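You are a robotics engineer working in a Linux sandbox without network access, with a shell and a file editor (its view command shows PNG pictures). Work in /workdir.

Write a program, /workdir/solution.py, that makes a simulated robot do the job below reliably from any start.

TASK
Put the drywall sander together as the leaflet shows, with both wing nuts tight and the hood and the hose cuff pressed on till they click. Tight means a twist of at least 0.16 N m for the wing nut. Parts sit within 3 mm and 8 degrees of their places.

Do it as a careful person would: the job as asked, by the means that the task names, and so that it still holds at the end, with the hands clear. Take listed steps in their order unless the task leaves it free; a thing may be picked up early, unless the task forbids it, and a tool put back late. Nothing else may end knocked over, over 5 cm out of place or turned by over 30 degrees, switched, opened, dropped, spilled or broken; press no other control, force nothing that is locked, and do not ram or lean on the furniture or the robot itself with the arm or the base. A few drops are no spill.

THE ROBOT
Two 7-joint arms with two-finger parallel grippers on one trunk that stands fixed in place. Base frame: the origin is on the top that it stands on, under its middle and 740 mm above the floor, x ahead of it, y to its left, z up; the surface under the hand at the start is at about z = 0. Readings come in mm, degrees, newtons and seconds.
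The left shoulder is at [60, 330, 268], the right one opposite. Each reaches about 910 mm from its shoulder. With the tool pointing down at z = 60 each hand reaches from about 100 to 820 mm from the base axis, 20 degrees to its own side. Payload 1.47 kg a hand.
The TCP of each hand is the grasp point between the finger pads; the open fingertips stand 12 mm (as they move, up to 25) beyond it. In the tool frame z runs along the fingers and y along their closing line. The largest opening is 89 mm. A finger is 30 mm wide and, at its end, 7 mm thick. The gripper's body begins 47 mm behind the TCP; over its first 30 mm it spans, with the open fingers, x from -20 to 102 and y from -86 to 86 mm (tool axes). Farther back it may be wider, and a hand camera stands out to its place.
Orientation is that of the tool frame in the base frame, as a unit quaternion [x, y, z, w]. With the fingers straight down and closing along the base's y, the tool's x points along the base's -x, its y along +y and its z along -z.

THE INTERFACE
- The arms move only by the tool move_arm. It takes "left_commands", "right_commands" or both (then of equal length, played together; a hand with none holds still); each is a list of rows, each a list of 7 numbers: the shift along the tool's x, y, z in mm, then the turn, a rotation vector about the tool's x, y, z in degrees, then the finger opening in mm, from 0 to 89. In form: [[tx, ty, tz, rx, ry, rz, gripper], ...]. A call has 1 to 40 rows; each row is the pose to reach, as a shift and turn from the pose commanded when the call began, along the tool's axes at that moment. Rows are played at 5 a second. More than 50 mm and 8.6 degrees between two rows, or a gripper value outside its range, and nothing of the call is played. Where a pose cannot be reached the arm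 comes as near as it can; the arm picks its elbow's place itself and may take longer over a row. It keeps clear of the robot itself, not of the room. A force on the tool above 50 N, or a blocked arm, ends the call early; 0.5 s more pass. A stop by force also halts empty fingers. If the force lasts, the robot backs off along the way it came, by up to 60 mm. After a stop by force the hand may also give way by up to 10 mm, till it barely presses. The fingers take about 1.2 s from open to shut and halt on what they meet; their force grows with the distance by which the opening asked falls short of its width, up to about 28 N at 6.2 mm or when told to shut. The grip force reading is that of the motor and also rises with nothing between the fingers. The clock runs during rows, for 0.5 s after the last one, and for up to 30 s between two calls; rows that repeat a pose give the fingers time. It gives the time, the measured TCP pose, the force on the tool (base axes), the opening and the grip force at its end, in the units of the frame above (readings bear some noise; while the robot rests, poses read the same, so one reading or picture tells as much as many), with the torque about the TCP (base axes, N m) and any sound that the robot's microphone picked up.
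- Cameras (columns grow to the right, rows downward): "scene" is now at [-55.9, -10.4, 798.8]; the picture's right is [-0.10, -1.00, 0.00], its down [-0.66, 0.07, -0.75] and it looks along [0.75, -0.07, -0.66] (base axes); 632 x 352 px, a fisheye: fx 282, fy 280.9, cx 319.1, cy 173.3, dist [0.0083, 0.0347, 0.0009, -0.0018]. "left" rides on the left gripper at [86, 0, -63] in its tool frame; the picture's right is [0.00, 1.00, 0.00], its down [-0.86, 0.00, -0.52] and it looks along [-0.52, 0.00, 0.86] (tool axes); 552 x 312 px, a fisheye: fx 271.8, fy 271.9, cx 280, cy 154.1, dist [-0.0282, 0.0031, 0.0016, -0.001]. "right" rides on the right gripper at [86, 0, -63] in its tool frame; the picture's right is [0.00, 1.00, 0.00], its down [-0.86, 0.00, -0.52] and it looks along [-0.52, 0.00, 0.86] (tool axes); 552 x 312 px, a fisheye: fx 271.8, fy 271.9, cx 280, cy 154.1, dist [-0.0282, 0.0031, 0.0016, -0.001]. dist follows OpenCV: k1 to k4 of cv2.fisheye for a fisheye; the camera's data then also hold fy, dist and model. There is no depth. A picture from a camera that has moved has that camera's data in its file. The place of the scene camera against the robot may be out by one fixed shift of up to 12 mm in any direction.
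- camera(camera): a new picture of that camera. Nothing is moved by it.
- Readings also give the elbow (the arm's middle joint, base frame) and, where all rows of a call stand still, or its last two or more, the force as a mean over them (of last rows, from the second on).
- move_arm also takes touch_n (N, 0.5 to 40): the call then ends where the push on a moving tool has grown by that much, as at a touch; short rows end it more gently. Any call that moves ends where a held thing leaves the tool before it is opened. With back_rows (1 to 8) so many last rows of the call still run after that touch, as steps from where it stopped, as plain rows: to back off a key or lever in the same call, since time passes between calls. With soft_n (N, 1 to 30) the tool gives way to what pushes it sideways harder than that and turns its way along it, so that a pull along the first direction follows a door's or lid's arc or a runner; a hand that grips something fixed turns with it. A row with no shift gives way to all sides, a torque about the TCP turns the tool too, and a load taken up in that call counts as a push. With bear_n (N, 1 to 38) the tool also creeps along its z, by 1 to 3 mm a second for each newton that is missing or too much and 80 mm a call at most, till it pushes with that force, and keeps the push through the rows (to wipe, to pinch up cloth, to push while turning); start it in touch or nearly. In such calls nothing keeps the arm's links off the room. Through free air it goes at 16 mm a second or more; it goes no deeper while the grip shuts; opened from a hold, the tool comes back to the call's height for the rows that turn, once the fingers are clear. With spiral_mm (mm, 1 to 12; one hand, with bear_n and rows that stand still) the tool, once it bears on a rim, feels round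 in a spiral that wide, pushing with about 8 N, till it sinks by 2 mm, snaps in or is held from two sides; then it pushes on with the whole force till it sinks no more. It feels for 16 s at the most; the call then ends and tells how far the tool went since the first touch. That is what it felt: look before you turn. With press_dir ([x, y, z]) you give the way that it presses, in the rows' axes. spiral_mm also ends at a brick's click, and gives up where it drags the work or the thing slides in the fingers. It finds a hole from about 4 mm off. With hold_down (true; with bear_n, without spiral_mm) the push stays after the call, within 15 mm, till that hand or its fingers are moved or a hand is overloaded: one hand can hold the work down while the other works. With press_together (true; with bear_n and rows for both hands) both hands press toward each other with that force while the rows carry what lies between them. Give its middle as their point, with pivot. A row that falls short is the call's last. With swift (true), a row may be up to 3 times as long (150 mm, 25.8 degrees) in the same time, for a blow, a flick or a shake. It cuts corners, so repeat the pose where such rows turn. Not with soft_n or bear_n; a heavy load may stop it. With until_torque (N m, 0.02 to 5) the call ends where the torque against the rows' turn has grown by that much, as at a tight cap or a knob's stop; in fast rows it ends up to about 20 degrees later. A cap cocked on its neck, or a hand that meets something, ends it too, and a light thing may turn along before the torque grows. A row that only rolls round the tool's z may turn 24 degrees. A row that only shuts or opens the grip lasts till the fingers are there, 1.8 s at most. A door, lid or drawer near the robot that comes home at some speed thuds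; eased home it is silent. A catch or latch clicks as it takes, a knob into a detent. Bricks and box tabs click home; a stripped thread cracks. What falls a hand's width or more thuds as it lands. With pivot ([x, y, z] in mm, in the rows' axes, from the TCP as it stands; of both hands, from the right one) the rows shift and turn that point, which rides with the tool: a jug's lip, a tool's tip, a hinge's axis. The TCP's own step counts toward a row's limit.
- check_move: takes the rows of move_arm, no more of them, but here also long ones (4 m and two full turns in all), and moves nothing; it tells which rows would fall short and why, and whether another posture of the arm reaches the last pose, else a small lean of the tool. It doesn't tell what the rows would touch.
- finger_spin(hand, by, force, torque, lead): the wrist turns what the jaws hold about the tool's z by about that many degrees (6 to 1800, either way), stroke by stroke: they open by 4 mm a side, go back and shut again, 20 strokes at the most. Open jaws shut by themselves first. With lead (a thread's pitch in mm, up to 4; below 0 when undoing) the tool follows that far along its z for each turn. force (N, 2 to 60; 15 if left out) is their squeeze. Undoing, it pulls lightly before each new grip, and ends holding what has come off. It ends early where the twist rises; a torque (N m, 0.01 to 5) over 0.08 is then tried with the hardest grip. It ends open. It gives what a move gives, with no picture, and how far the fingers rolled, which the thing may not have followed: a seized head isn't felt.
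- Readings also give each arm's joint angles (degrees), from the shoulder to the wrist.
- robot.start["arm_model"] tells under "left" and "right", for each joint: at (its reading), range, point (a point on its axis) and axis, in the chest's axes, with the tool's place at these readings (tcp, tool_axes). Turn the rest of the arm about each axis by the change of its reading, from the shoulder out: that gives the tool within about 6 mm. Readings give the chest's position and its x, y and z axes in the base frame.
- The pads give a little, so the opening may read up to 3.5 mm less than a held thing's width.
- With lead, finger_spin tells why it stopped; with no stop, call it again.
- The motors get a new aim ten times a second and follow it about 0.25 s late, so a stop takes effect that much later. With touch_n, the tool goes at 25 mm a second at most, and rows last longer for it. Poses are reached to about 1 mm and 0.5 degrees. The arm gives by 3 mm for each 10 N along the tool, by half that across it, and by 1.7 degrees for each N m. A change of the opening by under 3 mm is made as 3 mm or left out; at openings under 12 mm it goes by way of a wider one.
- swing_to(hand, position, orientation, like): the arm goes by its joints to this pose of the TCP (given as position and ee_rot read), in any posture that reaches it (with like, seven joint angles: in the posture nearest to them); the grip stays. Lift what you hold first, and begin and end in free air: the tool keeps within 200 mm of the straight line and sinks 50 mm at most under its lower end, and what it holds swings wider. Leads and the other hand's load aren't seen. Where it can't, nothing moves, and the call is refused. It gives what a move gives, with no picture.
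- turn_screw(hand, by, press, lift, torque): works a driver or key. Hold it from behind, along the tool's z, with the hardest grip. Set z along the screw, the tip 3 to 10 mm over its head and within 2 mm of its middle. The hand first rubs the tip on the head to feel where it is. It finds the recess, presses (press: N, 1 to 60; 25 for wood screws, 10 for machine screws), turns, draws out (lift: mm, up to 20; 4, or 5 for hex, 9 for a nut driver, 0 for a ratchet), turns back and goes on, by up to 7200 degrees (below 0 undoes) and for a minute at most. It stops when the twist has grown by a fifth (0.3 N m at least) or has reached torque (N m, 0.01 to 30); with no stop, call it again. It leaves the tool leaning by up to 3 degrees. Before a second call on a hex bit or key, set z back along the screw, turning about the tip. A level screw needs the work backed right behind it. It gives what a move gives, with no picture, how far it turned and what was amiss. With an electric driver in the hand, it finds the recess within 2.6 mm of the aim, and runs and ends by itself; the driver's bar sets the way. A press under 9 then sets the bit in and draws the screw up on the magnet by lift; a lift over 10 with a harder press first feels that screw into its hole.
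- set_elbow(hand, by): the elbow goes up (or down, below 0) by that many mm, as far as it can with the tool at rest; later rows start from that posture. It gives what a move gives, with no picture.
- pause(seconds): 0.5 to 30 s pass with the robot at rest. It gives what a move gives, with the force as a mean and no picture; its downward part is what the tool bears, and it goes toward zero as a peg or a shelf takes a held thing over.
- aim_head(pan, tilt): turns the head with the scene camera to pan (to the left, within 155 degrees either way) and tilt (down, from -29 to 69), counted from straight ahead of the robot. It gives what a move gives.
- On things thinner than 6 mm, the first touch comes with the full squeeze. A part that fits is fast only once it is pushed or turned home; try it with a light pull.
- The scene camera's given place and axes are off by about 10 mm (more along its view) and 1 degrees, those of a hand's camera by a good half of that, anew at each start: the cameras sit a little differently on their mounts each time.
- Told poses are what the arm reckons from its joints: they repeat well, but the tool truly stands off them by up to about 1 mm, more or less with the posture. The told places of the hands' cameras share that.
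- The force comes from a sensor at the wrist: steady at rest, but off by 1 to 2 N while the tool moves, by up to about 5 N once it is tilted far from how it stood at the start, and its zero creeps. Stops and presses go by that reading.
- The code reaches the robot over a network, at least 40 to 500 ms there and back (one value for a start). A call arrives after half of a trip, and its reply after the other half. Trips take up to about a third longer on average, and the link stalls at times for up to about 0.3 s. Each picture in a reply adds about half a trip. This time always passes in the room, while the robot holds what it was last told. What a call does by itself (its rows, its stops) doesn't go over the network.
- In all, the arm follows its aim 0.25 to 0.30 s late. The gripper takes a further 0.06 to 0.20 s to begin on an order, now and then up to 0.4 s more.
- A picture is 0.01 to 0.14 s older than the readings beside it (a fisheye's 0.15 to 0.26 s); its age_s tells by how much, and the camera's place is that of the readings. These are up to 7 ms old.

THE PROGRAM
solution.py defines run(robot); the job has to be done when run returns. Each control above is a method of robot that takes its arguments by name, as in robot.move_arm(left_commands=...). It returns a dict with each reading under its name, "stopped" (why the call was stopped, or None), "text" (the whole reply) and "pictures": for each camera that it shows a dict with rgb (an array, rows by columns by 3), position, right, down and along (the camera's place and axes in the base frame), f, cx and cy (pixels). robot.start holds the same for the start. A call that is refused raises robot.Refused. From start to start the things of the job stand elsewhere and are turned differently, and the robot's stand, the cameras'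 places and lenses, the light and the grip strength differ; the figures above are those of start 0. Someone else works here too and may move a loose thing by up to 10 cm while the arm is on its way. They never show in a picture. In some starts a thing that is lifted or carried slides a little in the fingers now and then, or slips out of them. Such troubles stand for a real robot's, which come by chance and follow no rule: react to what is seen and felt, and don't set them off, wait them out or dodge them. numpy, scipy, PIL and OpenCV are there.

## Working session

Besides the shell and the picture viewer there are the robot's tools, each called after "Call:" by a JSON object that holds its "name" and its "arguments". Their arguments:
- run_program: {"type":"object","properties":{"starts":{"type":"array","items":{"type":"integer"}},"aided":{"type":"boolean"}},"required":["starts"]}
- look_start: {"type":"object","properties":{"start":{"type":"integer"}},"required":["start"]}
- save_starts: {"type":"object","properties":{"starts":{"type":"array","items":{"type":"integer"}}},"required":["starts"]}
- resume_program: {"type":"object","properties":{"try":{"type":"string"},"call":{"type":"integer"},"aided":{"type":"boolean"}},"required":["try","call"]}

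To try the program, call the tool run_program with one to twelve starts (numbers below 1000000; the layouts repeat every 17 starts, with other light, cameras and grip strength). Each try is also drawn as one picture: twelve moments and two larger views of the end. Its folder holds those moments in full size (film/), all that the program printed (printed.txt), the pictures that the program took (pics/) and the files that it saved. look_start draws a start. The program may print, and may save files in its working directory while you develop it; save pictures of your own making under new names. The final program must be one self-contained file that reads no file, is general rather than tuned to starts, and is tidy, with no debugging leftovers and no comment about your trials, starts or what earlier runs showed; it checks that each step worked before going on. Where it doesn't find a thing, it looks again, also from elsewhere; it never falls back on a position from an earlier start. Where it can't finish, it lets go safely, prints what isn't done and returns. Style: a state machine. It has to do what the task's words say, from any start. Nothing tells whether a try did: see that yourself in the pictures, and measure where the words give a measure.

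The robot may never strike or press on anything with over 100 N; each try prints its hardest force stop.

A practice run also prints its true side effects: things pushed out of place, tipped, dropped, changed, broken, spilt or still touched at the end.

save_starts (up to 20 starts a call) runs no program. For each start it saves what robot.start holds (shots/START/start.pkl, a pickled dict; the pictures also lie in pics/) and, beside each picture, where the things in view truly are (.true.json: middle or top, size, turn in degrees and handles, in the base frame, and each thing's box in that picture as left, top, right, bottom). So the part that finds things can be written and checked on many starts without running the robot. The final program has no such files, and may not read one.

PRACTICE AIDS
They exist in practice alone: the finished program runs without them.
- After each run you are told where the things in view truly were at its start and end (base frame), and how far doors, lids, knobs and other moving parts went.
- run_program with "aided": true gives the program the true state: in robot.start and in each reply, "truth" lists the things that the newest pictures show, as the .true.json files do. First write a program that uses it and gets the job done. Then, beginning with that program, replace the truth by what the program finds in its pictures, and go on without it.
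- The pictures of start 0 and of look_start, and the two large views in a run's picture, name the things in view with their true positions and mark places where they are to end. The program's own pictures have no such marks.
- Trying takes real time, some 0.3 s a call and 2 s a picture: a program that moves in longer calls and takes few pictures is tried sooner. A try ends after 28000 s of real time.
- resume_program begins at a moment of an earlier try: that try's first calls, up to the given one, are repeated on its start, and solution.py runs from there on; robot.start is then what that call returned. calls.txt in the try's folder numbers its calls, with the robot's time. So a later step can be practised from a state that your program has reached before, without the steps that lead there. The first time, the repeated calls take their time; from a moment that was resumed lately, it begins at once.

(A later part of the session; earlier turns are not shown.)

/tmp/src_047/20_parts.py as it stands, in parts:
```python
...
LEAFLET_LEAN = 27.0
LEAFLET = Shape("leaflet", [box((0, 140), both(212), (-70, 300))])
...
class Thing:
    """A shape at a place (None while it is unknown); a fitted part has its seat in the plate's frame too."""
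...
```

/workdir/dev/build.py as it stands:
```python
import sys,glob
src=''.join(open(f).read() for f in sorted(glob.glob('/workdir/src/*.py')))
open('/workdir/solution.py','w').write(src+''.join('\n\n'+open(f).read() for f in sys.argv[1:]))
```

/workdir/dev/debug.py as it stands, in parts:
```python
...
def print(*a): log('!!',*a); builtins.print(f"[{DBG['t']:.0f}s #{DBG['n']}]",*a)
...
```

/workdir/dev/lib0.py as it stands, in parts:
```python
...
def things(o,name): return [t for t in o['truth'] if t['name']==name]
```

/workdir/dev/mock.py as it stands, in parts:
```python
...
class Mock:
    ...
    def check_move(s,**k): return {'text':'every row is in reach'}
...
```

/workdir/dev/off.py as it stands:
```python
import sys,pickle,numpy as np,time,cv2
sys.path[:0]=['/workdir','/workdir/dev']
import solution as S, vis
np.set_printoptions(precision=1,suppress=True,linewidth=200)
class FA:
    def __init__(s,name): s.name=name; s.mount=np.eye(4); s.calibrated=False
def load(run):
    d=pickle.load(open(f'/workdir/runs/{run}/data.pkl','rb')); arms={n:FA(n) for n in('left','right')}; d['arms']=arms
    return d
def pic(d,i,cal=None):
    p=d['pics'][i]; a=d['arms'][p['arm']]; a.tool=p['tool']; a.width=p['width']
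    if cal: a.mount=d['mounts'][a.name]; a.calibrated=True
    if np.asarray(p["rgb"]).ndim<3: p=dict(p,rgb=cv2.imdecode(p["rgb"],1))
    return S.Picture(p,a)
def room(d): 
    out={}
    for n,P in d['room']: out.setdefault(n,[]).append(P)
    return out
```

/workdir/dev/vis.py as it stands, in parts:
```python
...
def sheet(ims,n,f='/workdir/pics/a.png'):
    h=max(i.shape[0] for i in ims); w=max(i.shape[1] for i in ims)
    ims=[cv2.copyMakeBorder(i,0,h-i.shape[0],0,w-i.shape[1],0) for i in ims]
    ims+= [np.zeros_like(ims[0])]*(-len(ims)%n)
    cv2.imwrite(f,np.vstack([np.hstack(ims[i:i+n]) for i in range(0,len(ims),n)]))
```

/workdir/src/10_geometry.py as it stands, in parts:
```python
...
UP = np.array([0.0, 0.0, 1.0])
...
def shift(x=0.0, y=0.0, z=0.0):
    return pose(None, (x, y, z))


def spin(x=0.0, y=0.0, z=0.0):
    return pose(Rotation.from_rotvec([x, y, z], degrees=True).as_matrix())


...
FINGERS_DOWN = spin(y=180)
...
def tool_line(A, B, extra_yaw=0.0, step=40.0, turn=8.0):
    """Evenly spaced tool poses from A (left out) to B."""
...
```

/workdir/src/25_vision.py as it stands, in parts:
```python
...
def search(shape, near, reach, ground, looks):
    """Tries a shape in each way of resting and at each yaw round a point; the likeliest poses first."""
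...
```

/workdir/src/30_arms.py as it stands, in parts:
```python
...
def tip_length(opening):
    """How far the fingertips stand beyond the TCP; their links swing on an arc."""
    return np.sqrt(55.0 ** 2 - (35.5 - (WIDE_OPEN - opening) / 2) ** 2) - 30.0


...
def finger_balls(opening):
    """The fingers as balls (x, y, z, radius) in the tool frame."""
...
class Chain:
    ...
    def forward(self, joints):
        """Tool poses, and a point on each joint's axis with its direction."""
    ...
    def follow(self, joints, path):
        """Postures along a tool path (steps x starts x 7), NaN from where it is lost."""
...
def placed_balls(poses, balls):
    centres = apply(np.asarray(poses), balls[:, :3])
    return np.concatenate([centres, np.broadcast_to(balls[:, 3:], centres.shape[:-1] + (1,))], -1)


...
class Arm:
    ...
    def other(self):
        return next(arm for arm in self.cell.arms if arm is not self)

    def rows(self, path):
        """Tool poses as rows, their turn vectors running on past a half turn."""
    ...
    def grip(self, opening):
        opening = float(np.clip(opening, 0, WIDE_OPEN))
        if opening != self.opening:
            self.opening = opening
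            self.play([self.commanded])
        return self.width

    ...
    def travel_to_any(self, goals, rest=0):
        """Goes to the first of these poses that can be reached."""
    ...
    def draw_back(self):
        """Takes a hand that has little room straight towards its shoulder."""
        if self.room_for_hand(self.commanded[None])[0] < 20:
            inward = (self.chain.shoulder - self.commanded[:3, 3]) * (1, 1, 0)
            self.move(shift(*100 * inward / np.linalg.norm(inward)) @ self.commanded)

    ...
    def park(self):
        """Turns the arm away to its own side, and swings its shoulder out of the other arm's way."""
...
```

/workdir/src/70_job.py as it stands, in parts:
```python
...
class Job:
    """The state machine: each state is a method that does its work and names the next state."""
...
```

```bash
cd /workdir && head -50 dev/keep*.py dev/x_keep.py | cut -c1-200 | head -170; grep -l "keep\|check" runs/*/printed.txt | head -20; ls runs | grep -v "^04[5-8]" | head -80 | tr '\n' ' '
```

```text
==> dev/keep.py <==
from pl import *
import re,collections
d=pickle.load(open('/workdir/runs/043_start4/keep.pkl','rb')); j=S.Job(mock.Mock(S,4)); arms={a.name:a for a in j.cell.arms}
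print(collections.Counter((o['arm'],re.sub(r'[\d.]+','',o['text'][o['text'].find('('):].split(';')[0])) for o in d['out']))
rows=[]
for o in d['out']:
    a=arms[o['arm']]; Q=a.chain.follow(o['q'][None],list(o['path']))[:,0]
    m=re.search(r'\(row (\d+): ([^;]*)',o['text']); n=int(m.group(1))-1 if m else len(Q)
    for i in range(min(n+1,len(Q))):
        if np.isnan(Q[i,0]): break
        rows.append(dict(arm=o['arm'],q=Q[i],T=o['path'][i],bad=m.group(2) if i==n else '',opening=o['opening'],other=o['other'],last=i==n-1))
pickle.dump(rows,open('/tmp/keep_rows.pkl','wb'))
base=S.Thing(S.ARM_BASE,S.shift(60,-330))
for arm in('right','left'):
  print(arm)
  for r in [r for r in rows if r['arm']==arm and r['bad']][::3][:45]:
    a=arms[arm]; T=r['T']; tool,pts,ax=a.chain.forward(r['q'][None]); links=a.chain.balls(pts,ax); hand=S.placed_balls(T[None],S.HAND_BALLS); fing=S.placed_balls(T[None],S.finger_balls(r['opening']))
    own=links[:,:4] if arm=='right' else arms['right'].chain.balls(*arms['right'].chain.forward(r['other'][None])[1:])
    k=np.argmin([S.ball_gap(hand[:,i:i+1],own)[0] for i in range(hand.shape[1])])
    print(r['bad'][14:40],r['q'].round(),'o',r['opening'],'base: hand %.0f fing %.0f'%(base.distance(hand)[0],base.distance(fing)[0]),'upper: hand %.0f (%d) fore %.0f'%(S.ball_gap(hand,own)[0],k,S.bal

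==> dev/keep2.py <==
from pl import *
rows=pickle.load(open('/tmp/keep_rows.pkl','rb')); j=S.Job(mock.Mock(S,4)); arms={a.name:a for a in j.cell.arms}
ims=[np.full((450,450,3),255,np.uint8) for _ in range(3)]
for k,im in enumerate(ims):
    for v in range(40,160,20):
        cv2.line(im,((v-30)*4,0),((v-30)*4,450),(220,220,220)); cv2.putText(im,str(v),((v-30)*4,445),0,.4,0)
    for v in range(0,160,20):
        y=450-((v-30)*4 if k<2 else v*3); cv2.line(im,(0,y),(450,y),(220,220,220)); cv2.putText(im,str(v),(0,y),0,.4,0)
def dot(k,x,y,c): cv2.circle(ims[k],(int((x-30)*4),int(450-((y-30)*4 if k<2 else y*3))),2,c,-1)
for r in rows:
    if not(r['bad'] or r['last']): continue
    T=r['T']; o=r['opening']; a=arms[r['arm']]
    hand=S.placed_balls(T[None],S.HAND_BALLS)[0]; fing=S.placed_balls(T[None],S.finger_balls(o))[0]
    rad=lambda b:np.linalg.norm(b[:,:2]-(60,-330),axis=1)-b[:,3]
    f=rad(fing); h=rad(hand); k=0 if r['arm']=='right' else 1
    c=(0,160,0) if not r['bad'] else (0,0,255) if 'body' in r['bad'] else (255,0,255)
    dot(k,f.min(),h.min(),c)
    if f.min()<h.min()-15 and (k==0 or 'other' not in r['bad']): dot(2,f.min(),fing[f.argmin(),2],c)
vis.sheet(ims,3)

==> dev/keep3.py <==
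from pl import *
from scipy.optimize import differential_evolution as de
rows=pickle.load(open('/tmp/keep_rows.pkl','rb'))
rows=[r for r in rows if (r['bad'] or r['last'])]
sel=[]
for k,r in enumerate(rows):
    bad=r['bad'] or (rows[k+1]['bad'] if k+1<len(rows) else '')
    hand=S.placed_balls(r['T'][None],S.HAND_BALLS)[0]
    if 'body' in bad and (np.linalg.norm(hand[:,:2]-(60,-330),axis=1)-hand[:,3]).min()>70: sel.append(r)
T=np.array([r['T'] for r in sel]); o=np.array([r['opening'] for r in sel]); bad=np.array([bool(r['bad']) for r in sel]); print(len(sel))
tip=S.tip_length(o)
def dist(x):
    a,b,a2,b2,r2,R,z1,cx,cy,w=x
    P=[]
    for s in(-1,1):
        for sx in (-1,1): P.append((np.c_[sx*w+0*o,s*(o/2+a),tip-b],0))
        P.append((np.c_[0*o,s*(o/2+a2),tip-b2],r2))
    d=[]
    for p,r in P:
        q=np.einsum('nij,nj->ni',T[:,:3,:3],p)+T[:,:3,3]
        d.append(np.hypot(np.hypot(q[:,0]-60-cx,q[:,1]+330-cy),np.maximum(q[:,2]-z1,0))-r-R)
    return np.min(d,0)
def cost(x): d=dist(x); return np.log1p(np.exp(np.where(bad,d,-d)/1.0)).mean()
r=de(cost,[(0,25),(-5,30),(0,40),(20,70),(0,25),(60,120),(0,160),(-30,10),(-10,10),(0,15)],seed=0,maxiter=150,tol=1e-3)
print(r.x,r.fun); d=dist(r.x); print(np.percentile(d[bad],[5,50,90,97,100]),np.percentile(d[~bad],[0,3,10,50,95]))

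==> dev/keep4.py <==
from pl import *
from scipy.optimize import differential_evolution as de
rows=pickle.load(open('/tmp/keep_rows.pkl','rb')); j=S.Job(mock.Mock(S,4)); L,R=j.cell.arms
rows=[r for r in rows if (r['bad'] or r['last'])]
out=[]
for r in rows:
    if r['arm']=='left' and 'other' in r['bad']:
        a=L.body(r['q'])[0]; b=R.body(r['other'])[0]
        D=np.linalg.norm(a[:,None,:3]-b[:,:3],axis=-1)-a[:,None,3]-b[:,3]; i,k=np.unravel_index(D.argmin(),D.shape); out.append((int(k),int(i),int(D.min())))
print(sorted(out))
sel=[]
for k,r in enumerate(rows):
    bad=r['bad'] or (rows[k+1]['bad'] if k+1<len(rows) else '')
    hand=S.placed_balls(r['T'][None],S.HAND_BALLS)[0]
    if 'body' in bad and (np.linalg.norm(hand[:,:2]-(60,-330),axis=1)-hand[:,3]).min()>70: sel.append(r)
T=np.array([r['T'] for r in sel]); o=np.array([r['opening'] for r in sel]); bad=np.array([bool(r['bad']) for r in sel]); print(len(sel))
def dist(x):
    a,b,ko,hx,hy,R,z1,cx,cy,w=x
    d=[]
    for s in(-1,1):
      for sx in(-1,1):
        p=np.c_[sx*w+0*o,s*(ko*o/2+a),b+0*o]
        q=np.einsum('nij,nj->ni',T[:,:3,:3],p)+T[:,:3,3]
        d.append(np.linalg.norm(np.maximum(np.c_[np.abs(q[:,0]-60-cx)-hx,np.abs(q[:,1]+330-cy)-hy,q[:,2]-z1],0),axis=1)-R)
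    return np.min(d,0)
def cost(x): d=dist(x); return np.log1p(np.exp(np.where(bad,d,-d)/1.0)).mean()
r=de(cost,[(0,50),(-30,30),(0,1),(0,80),(0,80),(10,120),(0,160),(-40,30),(-10,10),(0,20)],seed=0,maxiter=200,tol=1e-3)
print(r.x,r.fun); d=dist(r.x); print(np.percentile(d[bad],[5,50,90,97,100]),np.percentile(d[~bad],[0,3,10,50,95]))

==> dev/keep5.py <==
from pl import *
from scipy.optimize import differential_evolution as de
rows=pickle.load(open('/tmp/keep_rows.pkl','rb')); j=S.Job(mock.Mock(S,4)); L,R=j.cell.arms
print({tuple(np.round(r['other'][:3])) for r in rows if r['arm']=='left'})
sel=[]
for k,r in enumerate(rows):
    if r['arm']=='left' and ('other' in r['bad'] or not r['bad']):
        a=L.body(r['q'])[0]; b=R.body(r['other'])[0]
        D=np.linalg.norm(a[:,None,:3]-b[:,:3],axis=-1)-a[:,None,3]-b[:,3]
        if D.min()<45: sel.append((a,r))
print(len(sel),sum(bool(r['bad']) for a,r in sel))
q=sel[0][1]['other']; tool,pts,ax=R.chain.forward(q[None]); sh=pts[0,1]; y=ax[0,1]; z=(pts[0,2]-sh); z-=y*(y@z); z/=np.linalg.norm(z); F=np.array([np.cross(y,z),y,z]); print(sh,F.round(2).tolist())
A=np.array([a for a,r in sel]); bad=np.array([bool(r['bad']) for a,r in sel]); C=(A[...,:3]-sh)@F.T; rad=A[...,3]
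w=np.where(bad,5.,1.)
groups=np.zeros(38,int); groups[:12]=0; groups[12:18]=1; groups[18:26]=2; groups[26:32]=3; groups[32:36]=4; groups[36:]=1
def dist(x,n=2):
    d=np.min([np.linalg.norm(C-x[4*i:4*i+3],axis=-1)-x[4*i+3] for i in range(n)],0)
    return (d-rad-np.r_[0,x[4*n:]][groups]).min(1)
for n in(1,2,3):
  for free in (0.01,20):
    def cost(x): d=dist(x,n); return (w*np.log1p(np.exp(np.clip(np.where(bad,d,-d)/2.0,-50,50)))).mean()
    r=de(cost,[(-90,90),(-90,90),(-120,60),(40,130)]*n+[(-free,free)]*4,seed=0,maxiter=120,tol=1e-2,popsize=8)
    d=dist(r.x,n); print(n,r.x,round(r.fun,3),np.percentile(d[bad],[5,50,90,97,100]),np.percentile(d[~bad],[0,1,3,10]),flush=True)

==> dev/x_keep.py <==
import pickle,re
def run(robot):
    c=Cell(robot); L,R=c.arms; rng=np.random.default_rng(1); out=[]
    L.draw_back(); R.draw_back(); L.park()
    sh=R.chain.shoulder*(1,1,0)
    def T(b,r,z,lb,lean,yaw): return shift(*(sh+r*spin(z=b)[:3,0]+z*UP))@spin(z=lb)@spin(y=lean)@spin(z=yaw)@FINGERS_DOWN
    def probe(arm,b,lb,lean,yaw,n):
        try: arm.travel_to_any([T(b,250,130,lb,lean,yaw)])
        except Setback as e: return
        for k in range(n):
            g=T(b+rng.uniform(-15,15),rng.uniform(40,110),rng.uniform(30,130),lb+rng.uniform(-35,35),rng.uniform(15,52),yaw+rng.uniform(-25,25))
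            path=tool_line(arm.commanded,g,step=6)[:40]
            t=robot.check_move(**{arm.name+'_commands':arm.rows(path)})['text']
            out.append(dict(arm=arm.name,q=arm.joints,other=arm.other.joints,path=np.array(path),text=t,opening=arm.opening))
    for o in (0,50):
        R.grip(o)
        for b in (-55,0,45):
            for yaw in range(0,360,45): probe(R,b,b,30,yaw,6)
    R.grip(89); R.park()
    for o in (0,50):
        L.grip(o)
        for b in (10,55):
            for yaw in range(0,360,45): probe(L,b,60,25,yaw,5)
    pickle.dump(dict(out=out,start={k:v for k,v in robot.start.items() if k!='pictures'}),open('keep.pkl','wb'))
    print(len(out)); print(out[0]['text'])
runs/028_start0/printed.txt
runs/037_start2/printed.txt
runs/037_start5/printed.txt
runs/039_start6/printed.txt
runs/039_start7/printed.txt
002_start3 003_start0 004_start0 005_start0 006_start16 007_start16 008_start0 008_start16 009_start12 009_start14 009_start2 009_start3 009_start7 009_start8 010_start0 011_start0 012_start0 013_start0 014_start0 015_start0 016_start0 017_start0 018_start0 019_start0 020_start0 021_start0 022_start0 023_start0 024_start0 025_start0 026_start0 027_start0 028_start0 029_start0 030_start0 031_start0 032_start0 033_start0 034_start0 035_start0 036_start0 037_start0 037_start1 037_start2 037_start3 037_start4 037_start5 037_start6 037_start7 037_start8 038_start0 038_start4 038_start7 039_start1 039_start2 039_start3 039_start4 039_start6 039_start7 039_start8 039_start9 040_start0 040_start5 040_start9 041_start0 041_start10 041_start12 041_start16 041_start2 041_start3 041_start7 041_start9 042_start10 042_start16 042_start2 042_start3 042_start6 042_start7 043_start4 044_start10 
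```

```bash
cd /workdir && cp -r src /tmp/src_048 && cat > dev/x_keep2.py <<'E'
import pickle,re
def run(robot):
    j=Job(robot); c=j.cell; L,R=c.arms; out=[]
    rng=np.random.default_rng(int(abs(robot.start['left_position'][0]*10+robot.start['right_position'][1]*1000)))
    L.draw_back(); R.draw_back()
    c.room.things.append(Thing(LEAFLET,shift(470,50,0)@spin(y=LEAFLET_LEAN)))
    L.park()
    sh=R.chain.shoulder*(1,1,0)
    def T(b,r,z,lb,lean,yaw): return shift(*(sh+r*spin(z=b)[:3,0]+z*UP))@spin(z=lb)@spin(y=lean)@spin(z=yaw)@FINGERS_DOWN
    def probe(arm,b,lb,lean,yaw,n):
        try: arm.travel_to_any([T(b,200,130,lb,lean,yaw)])
        except Setback as e: return
        for k in range(n):
            bb,z,l2,le,ya=b+rng.uniform(-15,15),rng.choice([rng.uniform(18,45),rng.uniform(45,140)]),lb+rng.uniform(-25,25),rng.uniform(20,60),yaw+rng.uniform(-25,25)
            path=[T(bb,r,z,l2,le,ya) for r in np.arange(140,61,-2)]
            t=robot.check_move(**{arm.name+'_commands':arm.rows(path)})['text']
            out.append(dict(arm=arm.name,q=arm.joints,other=arm.other.joints,path=np.array(path),text=t,opening=arm.opening))
    R.park()
    for o,b in ((0,40),(48,40),(48,15),(89,60)):
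        L.grip(o)
        for yaw in rng.uniform(0,45)+np.arange(0,360,45): probe(L,b,55,38,yaw,9)
    L.grip(89); L.park()
    for o,b in ((0,20),(48,40)):
        R.grip(o)
        for yaw in rng.uniform(0,45)+np.arange(0,360,45): probe(R,b,b,38,yaw,9)
    pickle.dump(dict(out=out,start={k:v for k,v in robot.start.items() if k!='pictures'}),open('keep.pkl','wb'))
    print(len(out)); print(out[0]['text'])
E
python3 dev/build.py dev/x_keep2.py
```

```text
(no output)
```

Call:
{"name": "run_program", "arguments": {"starts": [0,9,12], "aided": true}}

```text
start 0: the program ran to its end; ended at 249 s after 530 calls; force stops 0; side effects: none; picture: runs/049_start0/film.png
truly, at the start (base frame, mm): sander plate middle [397.0, 150.0, 17.0], turned -70.0 degrees; clamp bar middle [405.0, -115.0, 11.0], turned -90.0 degrees; dust grid middle [301.0, 474.0, 17.0], turned -92.0 degrees; clamp bar middle [414.0, -167.0, 11.0], turned 72.0 degrees; suction ring middle [424.0, -230.0, 15.0], turned 178.0 degrees; wing nut middle [214.0, -248.0, 8.0], turned 53.0 degrees; sander hood middle [406.0, 471.0, 46.0], turned -92.0 degrees; wing nut middle [269.0, -168.0, 13.0], turned 95.0 degrees; hose cuff middle [281.0, -261.0, 26.0], turned 77.0 degrees; sander hood board middle [361.0, 472.0, 6.0], turned -92.0 degrees; sander parts board middle [360.0, -185.0, 6.0], turned -90.0 degrees; sander leaflet middle [608.0, 202.0, 133.0], turned -88.0 degrees
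truly, at the end (base frame, mm): sander plate middle [397.0, 150.0, 17.0], turned -70.0 degrees; clamp bar middle [405.0, -115.0, 11.0], turned -90.0 degrees; dust grid middle [301.0, 474.0, 17.0], turned -92.0 degrees; clamp bar middle [414.0, -167.0, 11.0], turned 72.0 degrees; suction ring middle [424.0, -230.0, 15.0], turned 178.0 degrees; wing nut middle [214.0, -248.0, 8.0], turned 53.0 degrees; sander hood middle [406.0, 471.0, 46.0], turned -92.0 degrees; wing nut middle [269.0, -168.0, 13.0], turned 95.0 degrees; hose cuff middle [281.0, -261.0, 26.0], turned 77.0 degrees; sander parts board middle [360.0, -185.0, 6.0], turned -90.0 degrees; orange crew t-shirt middle [192.0, 843.0, 44.0], its own corners (two of the hem, then the upper outer ends) [[98.0, 835.0, 3.0], [202.0, 862.0, 2.0], [111.0, 714.0, 12.0], [123.0, 902.0, 1.0]], the middle of its top edge [302.0, 811.0, 4.0], 12% lying open
405
left hand would fall short: row 1, 2, 3, 4, 5, 6, 7, 8, 9, 10, 11, 12, 13, 14, 15, 16, 17, 18, 19, 20, 21, 22, 23, 24, 25, 26, 27, 28, 29, 30, 31, 32, 33, 34, 35, 36, 37, 38, 39, 40 (row 1: the arm would meet the other arm; short by 6.0 mm and 2.0 degrees; no clear posture reaches the last pose from here)

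start 9: the program ran to its end; ended at 267 s after 567 calls; force stops 0; side effects: none; picture: runs/049_start9/film.png
truly, at the start (base frame, mm): sander plate middle [260.0, 81.0, 17.0], turned -110.0 degrees; clamp bar middle [416.0, -144.0, 11.0], turned -89.0 degrees; dust grid middle [312.0, 469.0, 17.0], turned -87.0 degrees; clamp bar middle [417.0, -214.0, 11.0], turned -89.0 degrees; suction ring middle [408.0, -294.0, 15.0], turned 116.0 degrees; wing nut middle [329.0, -166.0, 14.0], turned 180.0 degrees; sander hood middle [448.0, 487.0, 32.0], turned 91.0 degrees; wing nut middle [206.0, -144.0, 8.0], turned -82.0 degrees; hose cuff middle [324.0, -291.0, 36.0], turned -89.0 degrees; sander leaflet middle [621.0, 91.0, 133.0], turned -89.0 degrees; sander parts board middle [372.0, -215.0, 6.0], turned -89.0 degrees; sander hood board middle [372.0, 472.0, 6.0], turned -87.0 degrees
truly, at the end (base frame, mm): sander plate middle [260.0, 81.0, 17.0], turned -110.0 degrees; clamp bar middle [416.0, -144.0, 11.0], turned -89.0 degrees; dust grid middle [312.0, 469.0, 17.0], turned -87.0 degrees; clamp bar middle [417.0, -214.0, 11.0], turned -89.0 degrees; suction ring middle [408.0, -294.0, 15.0], turned 116.0 degrees; wing nut middle [329.0, -166.0, 14.0], turned 180.0 degrees; sander hood middle [448.0, 487.0, 32.0], turned 91.0 degrees; wing nut middle [206.0, -144.0, 8.0], turned -82.0 degrees; hose cuff middle [324.0, -291.0, 36.0], turned -89.0 degrees; sander parts board middle [372.0, -215.0, 6.0], turned -89.0 degrees; orange crew t-shirt middle [192.0, 843.0, 44.0], its own corners (two of the hem, then the upper outer ends) [[98.0, 835.0, 3.0], [203.0, 862.0, 2.0], [112.0, 714.0, 12.0], [123.0, 902.0, 1.0]], the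 middle of its top edge [302.0, 811.0, 4.0], 12% lying open
414
left hand would fall short: row 25, 26, 27, 28, 29, 30, 31, 32, 33, 34, 35, 36, 37, 38, 39, 40 (row 25: the arm would meet the robot's body; short by 4.0 mm and 0.0 degrees; no clear posture reaches the last pose from here)

start 12: the program ran to its end; ended at 244 s after 554 calls; force stops 0; side effects: none; picture: runs/049_start12/film.png
truly, at the start (base frame, mm): sander plate middle [295.0, 55.0, 17.0], turned -26.0 degrees; clamp bar middle [430.0, -395.0, 11.0], turned 167.0 degrees; dust grid middle [300.0, 351.0, 17.0], turned -87.0 degrees; clamp bar middle [393.0, -317.0, 11.0], turned -101.0 degrees; suction ring middle [368.0, -399.0, 15.0], turned 65.0 degrees; wing nut middle [312.0, -316.0, 13.0], turned -130.0 degrees; sander hood middle [369.0, 332.0, 32.0], turned -87.0 degrees; wing nut middle [282.0, -258.0, 13.0], turned -26.0 degrees; hose cuff middle [252.0, -372.0, 26.0], turned -137.0 degrees; sander leaflet middle [623.0, -36.0, 133.0], turned -90.0 degrees; sander parts board middle [349.0, -309.0, 6.0], turned -101.0 degrees; sander hood board middle [366.0, 355.0, 6.0], turned -86.0 degrees
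truly, at the end (base frame, mm): sander plate middle [295.0, 55.0, 17.0], turned -26.0 degrees; clamp bar middle [430.0, -395.0, 11.0], turned 167.0 degrees; dust grid middle [300.0, 351.0, 17.0], turned -87.0 degrees; clamp bar middle [393.0, -317.0, 11.0], turned -101.0 degrees; suction ring middle [368.0, -399.0, 15.0], turned 65.0 degrees; wing nut middle [312.0, -316.0, 13.0], turned -130.0 degrees; sander hood middle [369.0, 332.0, 32.0], turned -87.0 degrees; wing nut middle [282.0, -258.0, 13.0], turned -26.0 degrees; hose cuff middle [252.0, -372.0, 26.0], turned -137.0 degrees; sander parts board middle [349.0, -309.0, 6.0], turned -101.0 degrees; orange crew t-shirt middle [192.0, 743.0, 44.0], its own corners (two of the hem, then the upper outer ends) [[98.0, 735.0, 3.0], [202.0, 762.0, 2.0], [111.0, 614.0, 12.0], [123.0, 802.0, 1.0]], the middle of its top edge [302.0, 711.0, 4.0], 12% lying open; sander leaflet middle [623.0, -36.0, 133.0], turned -90.0 degrees
414
left hand would fall short: row 16, 17, 18, 19, 20, 21, 22, 23, 24, 25, 26, 27, 28, 29, 30, 31, 32, 33, 34, 35, 36, 37, 38, 39, 40 (row 16: the arm would meet the other arm; short by 5.0 mm and 0.0 degrees; no clear posture reaches the last pose from here)
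```

```bash
cd /workdir && python3 dev/build.py && cat dev/pl.py | head -30 && cat > dev/k6.py <<'E'
from pl import *
import re,collections,glob
out=[]
for f in glob.glob('/workdir/runs/049_start*/keep.pkl'): out+=pickle.load(open(f,'rb'))['out']
j=S.Job(mock.Mock(S,0)); arms={a.name:a for a in j.cell.arms}
rows=[]
for o in out:
    m=re.search(r'\(row (\d+): ([^;]*); short by ([\d.]+) mm and ([\d.]+)',o['text'])
    if not m: rows.append(dict(o,why='none',n=40)); continue
    n=int(m.group(1))-1
    rows.append(dict(o,why=m.group(2),n=n,short=float(m.group(3)),ang=float(m.group(4)),T=o['path'][n]))
print(collections.Counter((r['arm'],r['why'],r['n']>0) for r in rows))
for r in rows:
    if r['n']<40:
        a=arms[r['arm']]; path=S.tool_line(a.chain.forward(r['q'][None])[0][0],r['path'][0])+list(r['path'][1:r['n']+1])
        r['Q']=a.chain.follow(r['q'][None],path)[-1,0]
pickle.dump(rows,open('/tmp/k6.pkl','wb'))
ims=[np.full((520,520,3),255,np.uint8) for _ in range(3)]
for im in ims:
    for v in range(60,150,10): cv2.line(im,((v-50)*5,0),((v-50)*5,520),(220,220,220)); cv2.putText(im,str(v),((v-50)*5,515),0,.4,0)
    for v in range(0,160,20): y=500-v*3; cv2.line(im,(0,y),(520,y),(220,220,220)); cv2.putText(im,str(v),(0,y),0,.4,0)
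for r in rows:
    if 0<r['n']<40 and 'body' in r['why'] and r['ang']<1.5:
        p=r['T'][:3,3]; rr=np.hypot(p[0]-60,p[1]+330)+r['short']
        k={0:0,48:1,89:2}[int(r['opening'])]
        cv2.circle(ims[k],(int((rr-50)*5),int(500-p[2]*3)),2,(0,0,255) if r['arm']=='left' else (255,0,0),-1)
vis.sheet(ims,3)
E
cd dev && OMP_NUM_THREADS=1 python3 k6.py; ls ../pics | head
```

```text
import os; os.chdir('/tmp')
from off import *
import mock
SH={s.name:s for s in vars(S).values() if isinstance(s,S.Shape)}
def job(roomlist,start=0):
    j=S.Job(mock.Mock(S,start)); r=j.room; r.things=[t for t in r.things if t.shape in(S.COLUMN,S.OVERHEAD,S.ARM_BASE)]
    for n,P,*seat in roomlist:
        if SH[n] in (S.COLUMN,S.OVERHEAD,S.ARM_BASE): continue
        t=S.Thing(SH[n],P); t.seat=seat[0] if seat else None; r.things.append(t)
        if t.shape is S.PLATE: r.plate=t
    return j
def simulate(j):
    out=[]
    for j.step in range(8):
        j.choose(); part=j.part
        for k in range(4):
            t=time.process_time(); p=j.planner.plan(part,j.arm); t=time.process_time()-t
            if not p: out.append(f'{part.shape.name.split()[-1]}:FAIL({t:.0f}s)'); part.seat=j.room.seats(part.shape)[0]; break
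            g=p.grasp; T=part.place@g.tool; j.arm=g.arm
            if p.seats: part.seat=p.seats[0]; out.append(f'{part.shape.name.split()[-1]}:{g.arm.name[0]}'+(f'({t:.0f}s)' if t>2 else '')); break
            out.append(f'[{g.arm.name[0]} w{g.width:.0f}/{g.opening:.0f} l{S.lean_angles(-T[:3,2]):.0f} t{S.lean_angles(p.places[0][:3,2]):.0f} {t:.0f}s]'); part.place=S.settled(part.shape,p.places[0])
        j.room.move_plate(j.room.plate.place)
    return ' '.join(out)
if __name__=='__main__':
    for run in sys.argv[1:]:
        d=load(run); print(run,simulate(job(d['plans'][0]['room'] if 'plans' in d else d['room'])),flush=True)
Counter({('left', "the arm would meet the robot's body", True): 715, ('right', "the arm would meet the robot's body", True): 414, ('left', 'the arm would meet the other arm', True): 72, ('left', 'the arm would meet the other arm', False): 27, ('left', 'joint 7 at its end (1 is at the shoulder)', False): 3, ('left', "the arm would meet the robot's body", False): 2})
a.png
b.png
c.png
grid0.png
grid1.png
```

View /workdir/pics/a.png

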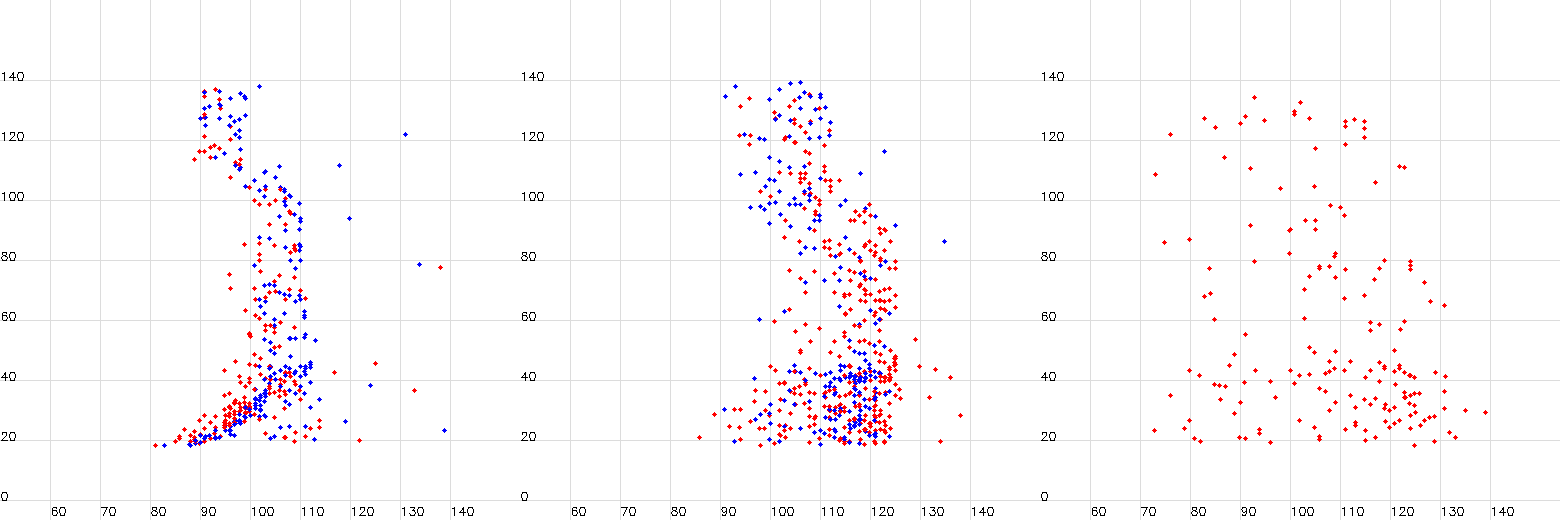

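```bash
cd /workdir/dev && cat > k7.py <<'E'
from pl import *
from scipy.optimize import least_squares
rows=pickle.load(open('/tmp/k6.pkl','rb'))
sel=[r for r in rows if 0<r['n']<40 and 'body' in r['why'] and r['ang']<1.5 and r['T'][2,3]>30]
T=np.array([r['T'] for r in sel]); o=np.array([r['opening'] for r in sel]); sh=np.array([r['short'] for r in sel]); tip=S.tip_length(o)
print(len(sel),np.percentile(sh,[5,50,95]))
def pts(x):
    P=[]
    for s in(-1,1):
        for sx in(-1,1):
            for out in (0,x[0]):
                P.append(np.c_[sx*x[1]+0*o,s*(o/2+out),tip+x[2]])
                P.append(np.c_[sx*x[1]+0*o,s*(o/2+out),tip-30])
            P.append(np.c_[sx*x[3]+0*o,s*(o/2+x[4]),tip-x[5]])
            P.append(np.c_[sx*x[6]+0*o,s*(o/2+x[7]),tip-x[8]])
    return np.einsum('nij,knj->kni',T[:,:3,:3],np.array(P))+T[:,:3,3]
def dist(x):
    q=pts(x); cx,cy,R,z1,m,R2=x[9:15]
    r=np.hypot(q[...,0]-60-cx,q[...,1]+330-cy)
    d=np.hypot(np.maximum(r-R,0),np.maximum(q[...,2]-z1,0))+np.minimum(np.maximum(r-R,q[...,2]-z1),0)-m
    d2=np.hypot(q[...,0]-60,q[...,1]+330)-R2
    return np.minimum(d,d2).min(0)
x0=np.array([7,15,0,10,14,11,13,24,38, 0,0,70,70,15,70.])
f=least_squares(lambda x:np.r_[dist(x)+sh,(x-x0)*0.05],x0,loss='soft_l1',f_scale=1)
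print(f.x.round(1)); e=dist(f.x)+sh; print(np.percentile(e,[1,5,25,50,75,95,99]).round(1))
for k in np.argsort(-np.abs(e))[:25]:
    r=sel[k]; H=S.placed_balls(T[k][None],S.HAND_BALLS)[0]; hd=np.hypot(H[:,0]-60,H[:,1]+330)-H[:,3]
    print(r['arm'],o[k],T[k][:3,3].round(),'e %.1f'%e[k],'hand',hd.argmin(),hd.min().round(),H[hd.argmin(),2].round())
E
OMP_NUM_THREADS=1 python3 k7.py
```

```text
854 [3. 4. 5.]
[ 4.7 13.5 -1.9  4.5 11.4  8.8 -7.1 43.9 62.4 15.7 -0.5 57.6 86.9 13.7 70. ]
[-9.  -5.3 -0.9  0.1  0.7  4.2 25.3]
left 89.0 [ 138. -229.   36.] e 43.3 hand 16 57.0 131.0
left 89.0 [ 111. -221.   32.] e 38.7 hand 16 52.0 129.0
right 48.0 [ 149. -232.   86.] e 34.9 hand 16 56.0 179.0
left 48.0 [ 163. -247.   41.] e 34.5 hand 14 54.0 129.0
left 0.0 [ 181. -273.   78.] e 33.1 hand 14 56.0 160.0
left 89.0 [ 105. -215.   42.] e 32.8 hand 14 53.0 137.0
left 0.0 [ 152. -238.   37.] e 30.3 hand 16 61.0 129.0
right 0.0 [ 184. -306.  122.] e 29.1 hand 14 52.0 210.0
right 0.0 [ 187. -304.   78.] e 26.0 hand 16 58.0 170.0
left 89.0 [ 142. -240.   41.] e 24.7 hand 16 56.0 139.0
left 89.0 [ 128. -246.   35.] e 24.6 hand 16 51.0 136.0
right 48.0 [ 150. -250.  116.] e 24.0 hand 16 51.0 213.0
left 0.0 [ 158. -257.   45.] e 19.4 hand 14 55.0 142.0
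left 48.0 [ 157. -260.   40.] e 19.3 hand 16 55.0 137.0
right 48.0 [ 149. -250.   91.] e 16.9 hand 16 55.0 187.0
left 48.0 [ 179. -288.   45.] e 16.6 hand 16 61.0 139.0
left 48.0 [ 151. -314.   36.] e -15.7 hand 14 51.0 125.0
left 48.0 [ 167. -268.   54.] e 15.6 hand 16 59.0 149.0
right 0.0 [ 180. -319.   38.] e 14.4 hand 14 59.0 137.0
right 48.0 [ 131. -246.   77.] e 13.6 hand 16 52.0 178.0
right 0.0 [ 160. -272.   94.] e 13.6 hand 14 51.0 192.0
right 0.0 [ 160. -275.  112.] e 13.5 hand 14 53.0 212.0
left 89.0 [  82. -262.   35.] e -13.2 hand 16 62.0 135.0
left 89.0 [ 142. -242.  111.] e -12.9 hand 4 90.0 186.0
right 48.0 [ 116. -265.   30.] e -12.5 hand 20 74.0 132.0
```

```bash
cd /workdir/dev && cat > k8.py <<'E'
from pl import *
from scipy.optimize import least_squares
rows=pickle.load(open('/tmp/k6.pkl','rb'))
sel=[r for r in rows if 0<r['n']<40 and 'body' in r['why'] and r['ang']<1.5 and r['T'][2,3]>30]
T=np.array([r['T'] for r in sel]); o=np.array([r['opening'] for r in sel]); sh=np.array([r['short'] for r in sel])
B=np.array([S.placed_balls(t[None],S.finger_balls(oo))[0] for t,oo in zip(T,o)]); B[...,:2]-=(60,-330)
H=S.placed_balls(T,S.HAND_BALLS); H[...,:2]-=(60,-330)
im=np.full((700,1400,3),255,np.uint8)
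for v in range(0,150,10):
    cv2.line(im,(v*5,0),(v*5,700),(220,220,220)); cv2.putText(im,str(v),(v*5,695),0,.4,0); cv2.line(im,(0,600-v*5),(700,600-v*5),(220,220,220)); cv2.putText(im,str(v),(0,600-v*5),0,.4,0)
    cv2.line(im,(700+v*5,0),(700+v*5,700),(220,220,220)); cv2.putText(im,str(v),(700+v*5,695),0,.4,0)
for v in range(0,220,20): cv2.line(im,(700,680-v*3),(1400,680-v*3),(220,220,220)); cv2.putText(im,str(v),(700,680-v*3),0,.4,0)
for k in range(len(sel)):
    A=np.vstack([B[k],H[k]]); c=np.array([15.7,0]); r=np.hypot(*(A[:,:2]-c).T)-A[:,3]
    d=np.hypot(np.maximum(r-57.6,0),np.maximum(A[:,2]-A[:,3]*0.5-87,0))-13.7; r0=np.hypot(*A[:,:2].T)-A[:,3]; d2=r0-60
    i=np.minimum(d,d2).argmin(); u=T[k][:2,3]-(60,-330); u/=np.linalg.norm(u)
    n=A[i,:2]/np.linalg.norm(A[i,:2]); p=A[i,:2]-n*A[i,3]+n*sh[k]
    col=(0,0,255) if d[i]<d2[i] else (255,0,0)
    if i>=len(B[k]): col=(0,150,0)
    cv2.circle(im,(int(p[0]*5),int(600-p[1]*5)),2,col,-1)
    cv2.circle(im,(700+int(np.linalg.norm(p)*5),int(680-A[i,2]*3)),2,col,-1)
cv2.imwrite('/workdir/pics/a.png',im)
E
OMP_NUM_THREADS=1 python3 k8.py
```

```text
(no output)
```

View /workdir/pics/a.png

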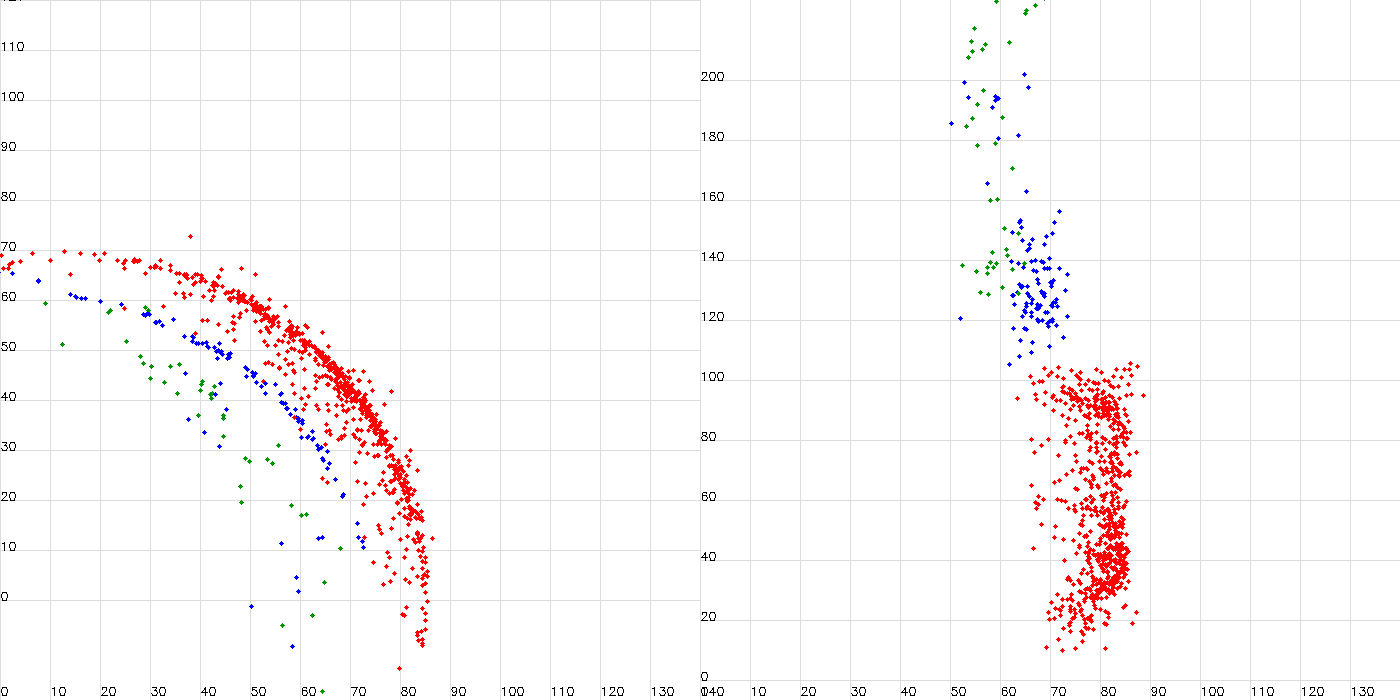

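```bash
cd /workdir/dev && cat > k9.py <<'E'
from pl import *
from scipy.optimize import least_squares
rows=pickle.load(open('/tmp/k6.pkl','rb'))
sel=[r for r in rows if 0<r['n']<40 and 'body' in r['why'] and r['ang']<1.5]
B=np.array([S.placed_balls(r['T'][None],S.finger_balls(r['opening']))[0] for r in sel]); keep=(B[...,2]-B[...,3]).min(1)>-3
sel=[r for r,k in zip(sel,keep) if k]; B=B[keep]; print(len(sel))
T=np.array([r['T'] for r in sel]); o=np.array([r['opening'] for r in sel]); sh=np.array([r['short'] for r in sel])
H=S.placed_balls(T,S.HAND_BALLS)
def cyl(A,cx,R,z0,z1,m):
    r=np.hypot(A[...,0]-60-cx,A[...,1]+330)-R+m; h=np.abs(A[...,2]-(z0+z1)/2)-(z1-z0)/2+m
    return (np.hypot(np.maximum(r,0),np.maximum(h,0))+np.minimum(np.maximum(r,h),0)-m-A[...,3]).min(1)
def dist(x,parts=False):
    d=[cyl(B,*x[:5]),cyl(B,x[5],x[6],60,230,5),cyl(H,x[5],x[6]+x[7],60,230,5)]
    return np.array(d) if parts else np.min(d,0)
for x0 in ([14.5,70,12,100,13,10,62,-8.],[14.5,70,-20,100,33,10,62,-8.]):
    x0=np.array(x0)
    f=least_squares(lambda x:np.r_[dist(x)+sh,(x-x0)*0.02],x0,loss='soft_l1',f_scale=1)
    print(f.x.round(1),f.cost); e=dist(f.x)+sh; print(np.percentile(e,[1,5,25,50,75,95,99]).round(1))
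    w=dist(f.x,True).argmin(0)
    for k in range(3): print(k,(w==k).sum(),np.percentile(e[w==k],[1,5,25,50,75,95,99]).round(1))
    low=T[:,2,3]<35; print('low',low.sum(),np.percentile(e[low],[1,5,25,50,75,95,99]).round(1))
    for oo in (0,48,89): print(oo,np.percentile(e[(o==oo)&(w==0)],[1,5,25,50,75,95,99]).round(1))
E
OMP_NUM_THREADS=1 python3 k9.py; cat mock.py; cat t30.py
```

```text
878
[15.8 68.9 27.1 94.7  7.9 11.4 59.8 -9.4] 712.7569874502311
[-11.5  -5.1  -0.6   0.    0.6   2.    4.5]
0 623 [-7.6 -1.7 -0.5 -0.   0.5  1.5  3. ]
1 207 [-15.3  -9.8  -0.8   0.    0.9   2.5   6.1]
2 48 [-7.7 -4.7 -1.7  0.2  1.3  3.5  6.3]
low 144 [-11.2  -7.6  -1.4  -0.3   0.4   1.4   3.8]
0 [-9.9 -5.8 -1.  -0.4  0.2  1.   2.1]
48 [-3.3 -0.7 -0.2  0.2  0.7  1.5  2.3]
89 [-1.1 -0.8 -0.1  0.2  0.9  3.8  8.3]
[15.8 68.9 27.1 94.7  7.9 11.4 59.8 -9.4] 713.1996305733128
[-11.5  -5.1  -0.6   0.    0.6   2.    4.5]
0 623 [-7.6 -1.7 -0.5 -0.   0.5  1.5  3. ]
1 207 [-15.3  -9.8  -0.8   0.    0.9   2.5   6.1]
2 48 [-7.7 -4.7 -1.7  0.2  1.3  3.5  6.3]
low 144 [-11.2  -7.6  -1.4  -0.3   0.4   1.4   3.8]
0 [-9.9 -5.8 -1.  -0.4  0.2  1.   2.1]
48 [-3.3 -0.7 -0.2  0.2  0.7  1.5  2.3]
89 [-1.1 -0.8 -0.1  0.2  0.9  3.8  8.3]
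import pickle,json,numpy as np,sys,copy
from scipy.spatial.transform import Rotation
def truth(i):
    out={}
    for c in('scene','left','right'):
        for t in json.load(open(f'/workdir/shots/{i}/pics/000_{c}.true.json'))['things']:
            if 'yaw' in t: out[(t['name'],tuple(t['centre']))]=t
    return list(out.values())
class Mock:
    class Refused(Exception): pass
    def __init__(s,S,i):
        s.S=S; s.start=pickle.load(open(f'/workdir/shots/{i}/start.pkl','rb')); s.start['truth']=truth(i); s.start["text"]=""; s.r=dict(s.start); s.rows=0
        s.ch={h:S.Chain(s.start['arm_model'][h],S.shift(0,0,268)) for h in('left','right')}
        for h in s.ch: s.set(h,np.array(s.start[h+'_joint angles']))
    def set(s,h,q):
        T=s.ch[h].forward(q[None])[0][0]; s.r=dict(s.r,stopped=None)
        s.r[h+'_joint angles']=list(q); s.r[h+'_position']=list(T[:3,3]); s.r[h+'_ee_rot']=list(Rotation.from_matrix(T[:3,:3]).as_quat())
    def move_arm(s,**k):
        S=s.S
        for h in s.ch:
            rows=k.get(h+'_commands')
            if rows:
                assert len(rows)<=40
                q=np.array(s.r[h+'_joint angles']); T=s.ch[h].forward(q[None])[0][0]
                path=[T@S.shift(*r[:3])@S.spin(*r[3:6]) for r in rows]
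                for A,B in zip([T]+path,path):
                    d,a=S.gap(A,B); assert d<=50 and a<=24,(d,a)
                Q=s.ch[h].follow(q[None],path); s.rows+=len(rows)+3
                assert not np.isnan(Q).any()
                s.set(h,Q[-1,0]); s.r[h+'_grip_width']=rows[-1][6]
        return s.r
    def swing_to(s,hand,position,orientation,like): s.set(hand,np.array(like)); return s.r
    def check_move(s,**k): return {'text':'every row is in reach'}
    def camera(s,camera): return dict(s.r,pictures={camera:{}})
if __name__=='__main__':
    sys.path.insert(0,'/workdir'); import solution as S,os
    os.chdir('/tmp')
    for i in map(int,sys.argv[1:]):
        m=Mock(S,i); print('==',i); S.run(m); print(m.rows/5,'s')
from t27 import *
d=load('046_start16')
for n in (419,434,479,537):
    p=min(d['plans'],key=lambda p:abs(p['n']-n)); j=parked(job(p['room'])); P=j.planner
    nut=min([t for t in j.room.loose() if t.shape is NUT and t.place is not None],key=lambda t:t.middle[2])
    for fav in j.cell.arms[::-1]:
      P.spurned=[]
      for k in range(4):
        t=time.process_time(); m=P.plan(nut,fav)
        if not m: print(n,'none',bool(P.nudging(nut))); break
        g=m.grasp; T=nut.place@g.tool; print(n,g.arm.name,'w%.0f lean %.0f'%(g.width,lean_angles(-T[:3,2])),T[:3,3],'%.0fs'%(time.process_time()-t),end=' '); P.spurned.append((g.arm,T))
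        try: g.arm.travel(shift(z=HOVER)@T,[T]); print('ok',g.arm.joints,end=' '); g.arm.park(); print(g.arm.joints)
        except Setback as e: print(e)
        parked(j)
        for a in j.cell.arms: a.commanded=a.tool
      break
```

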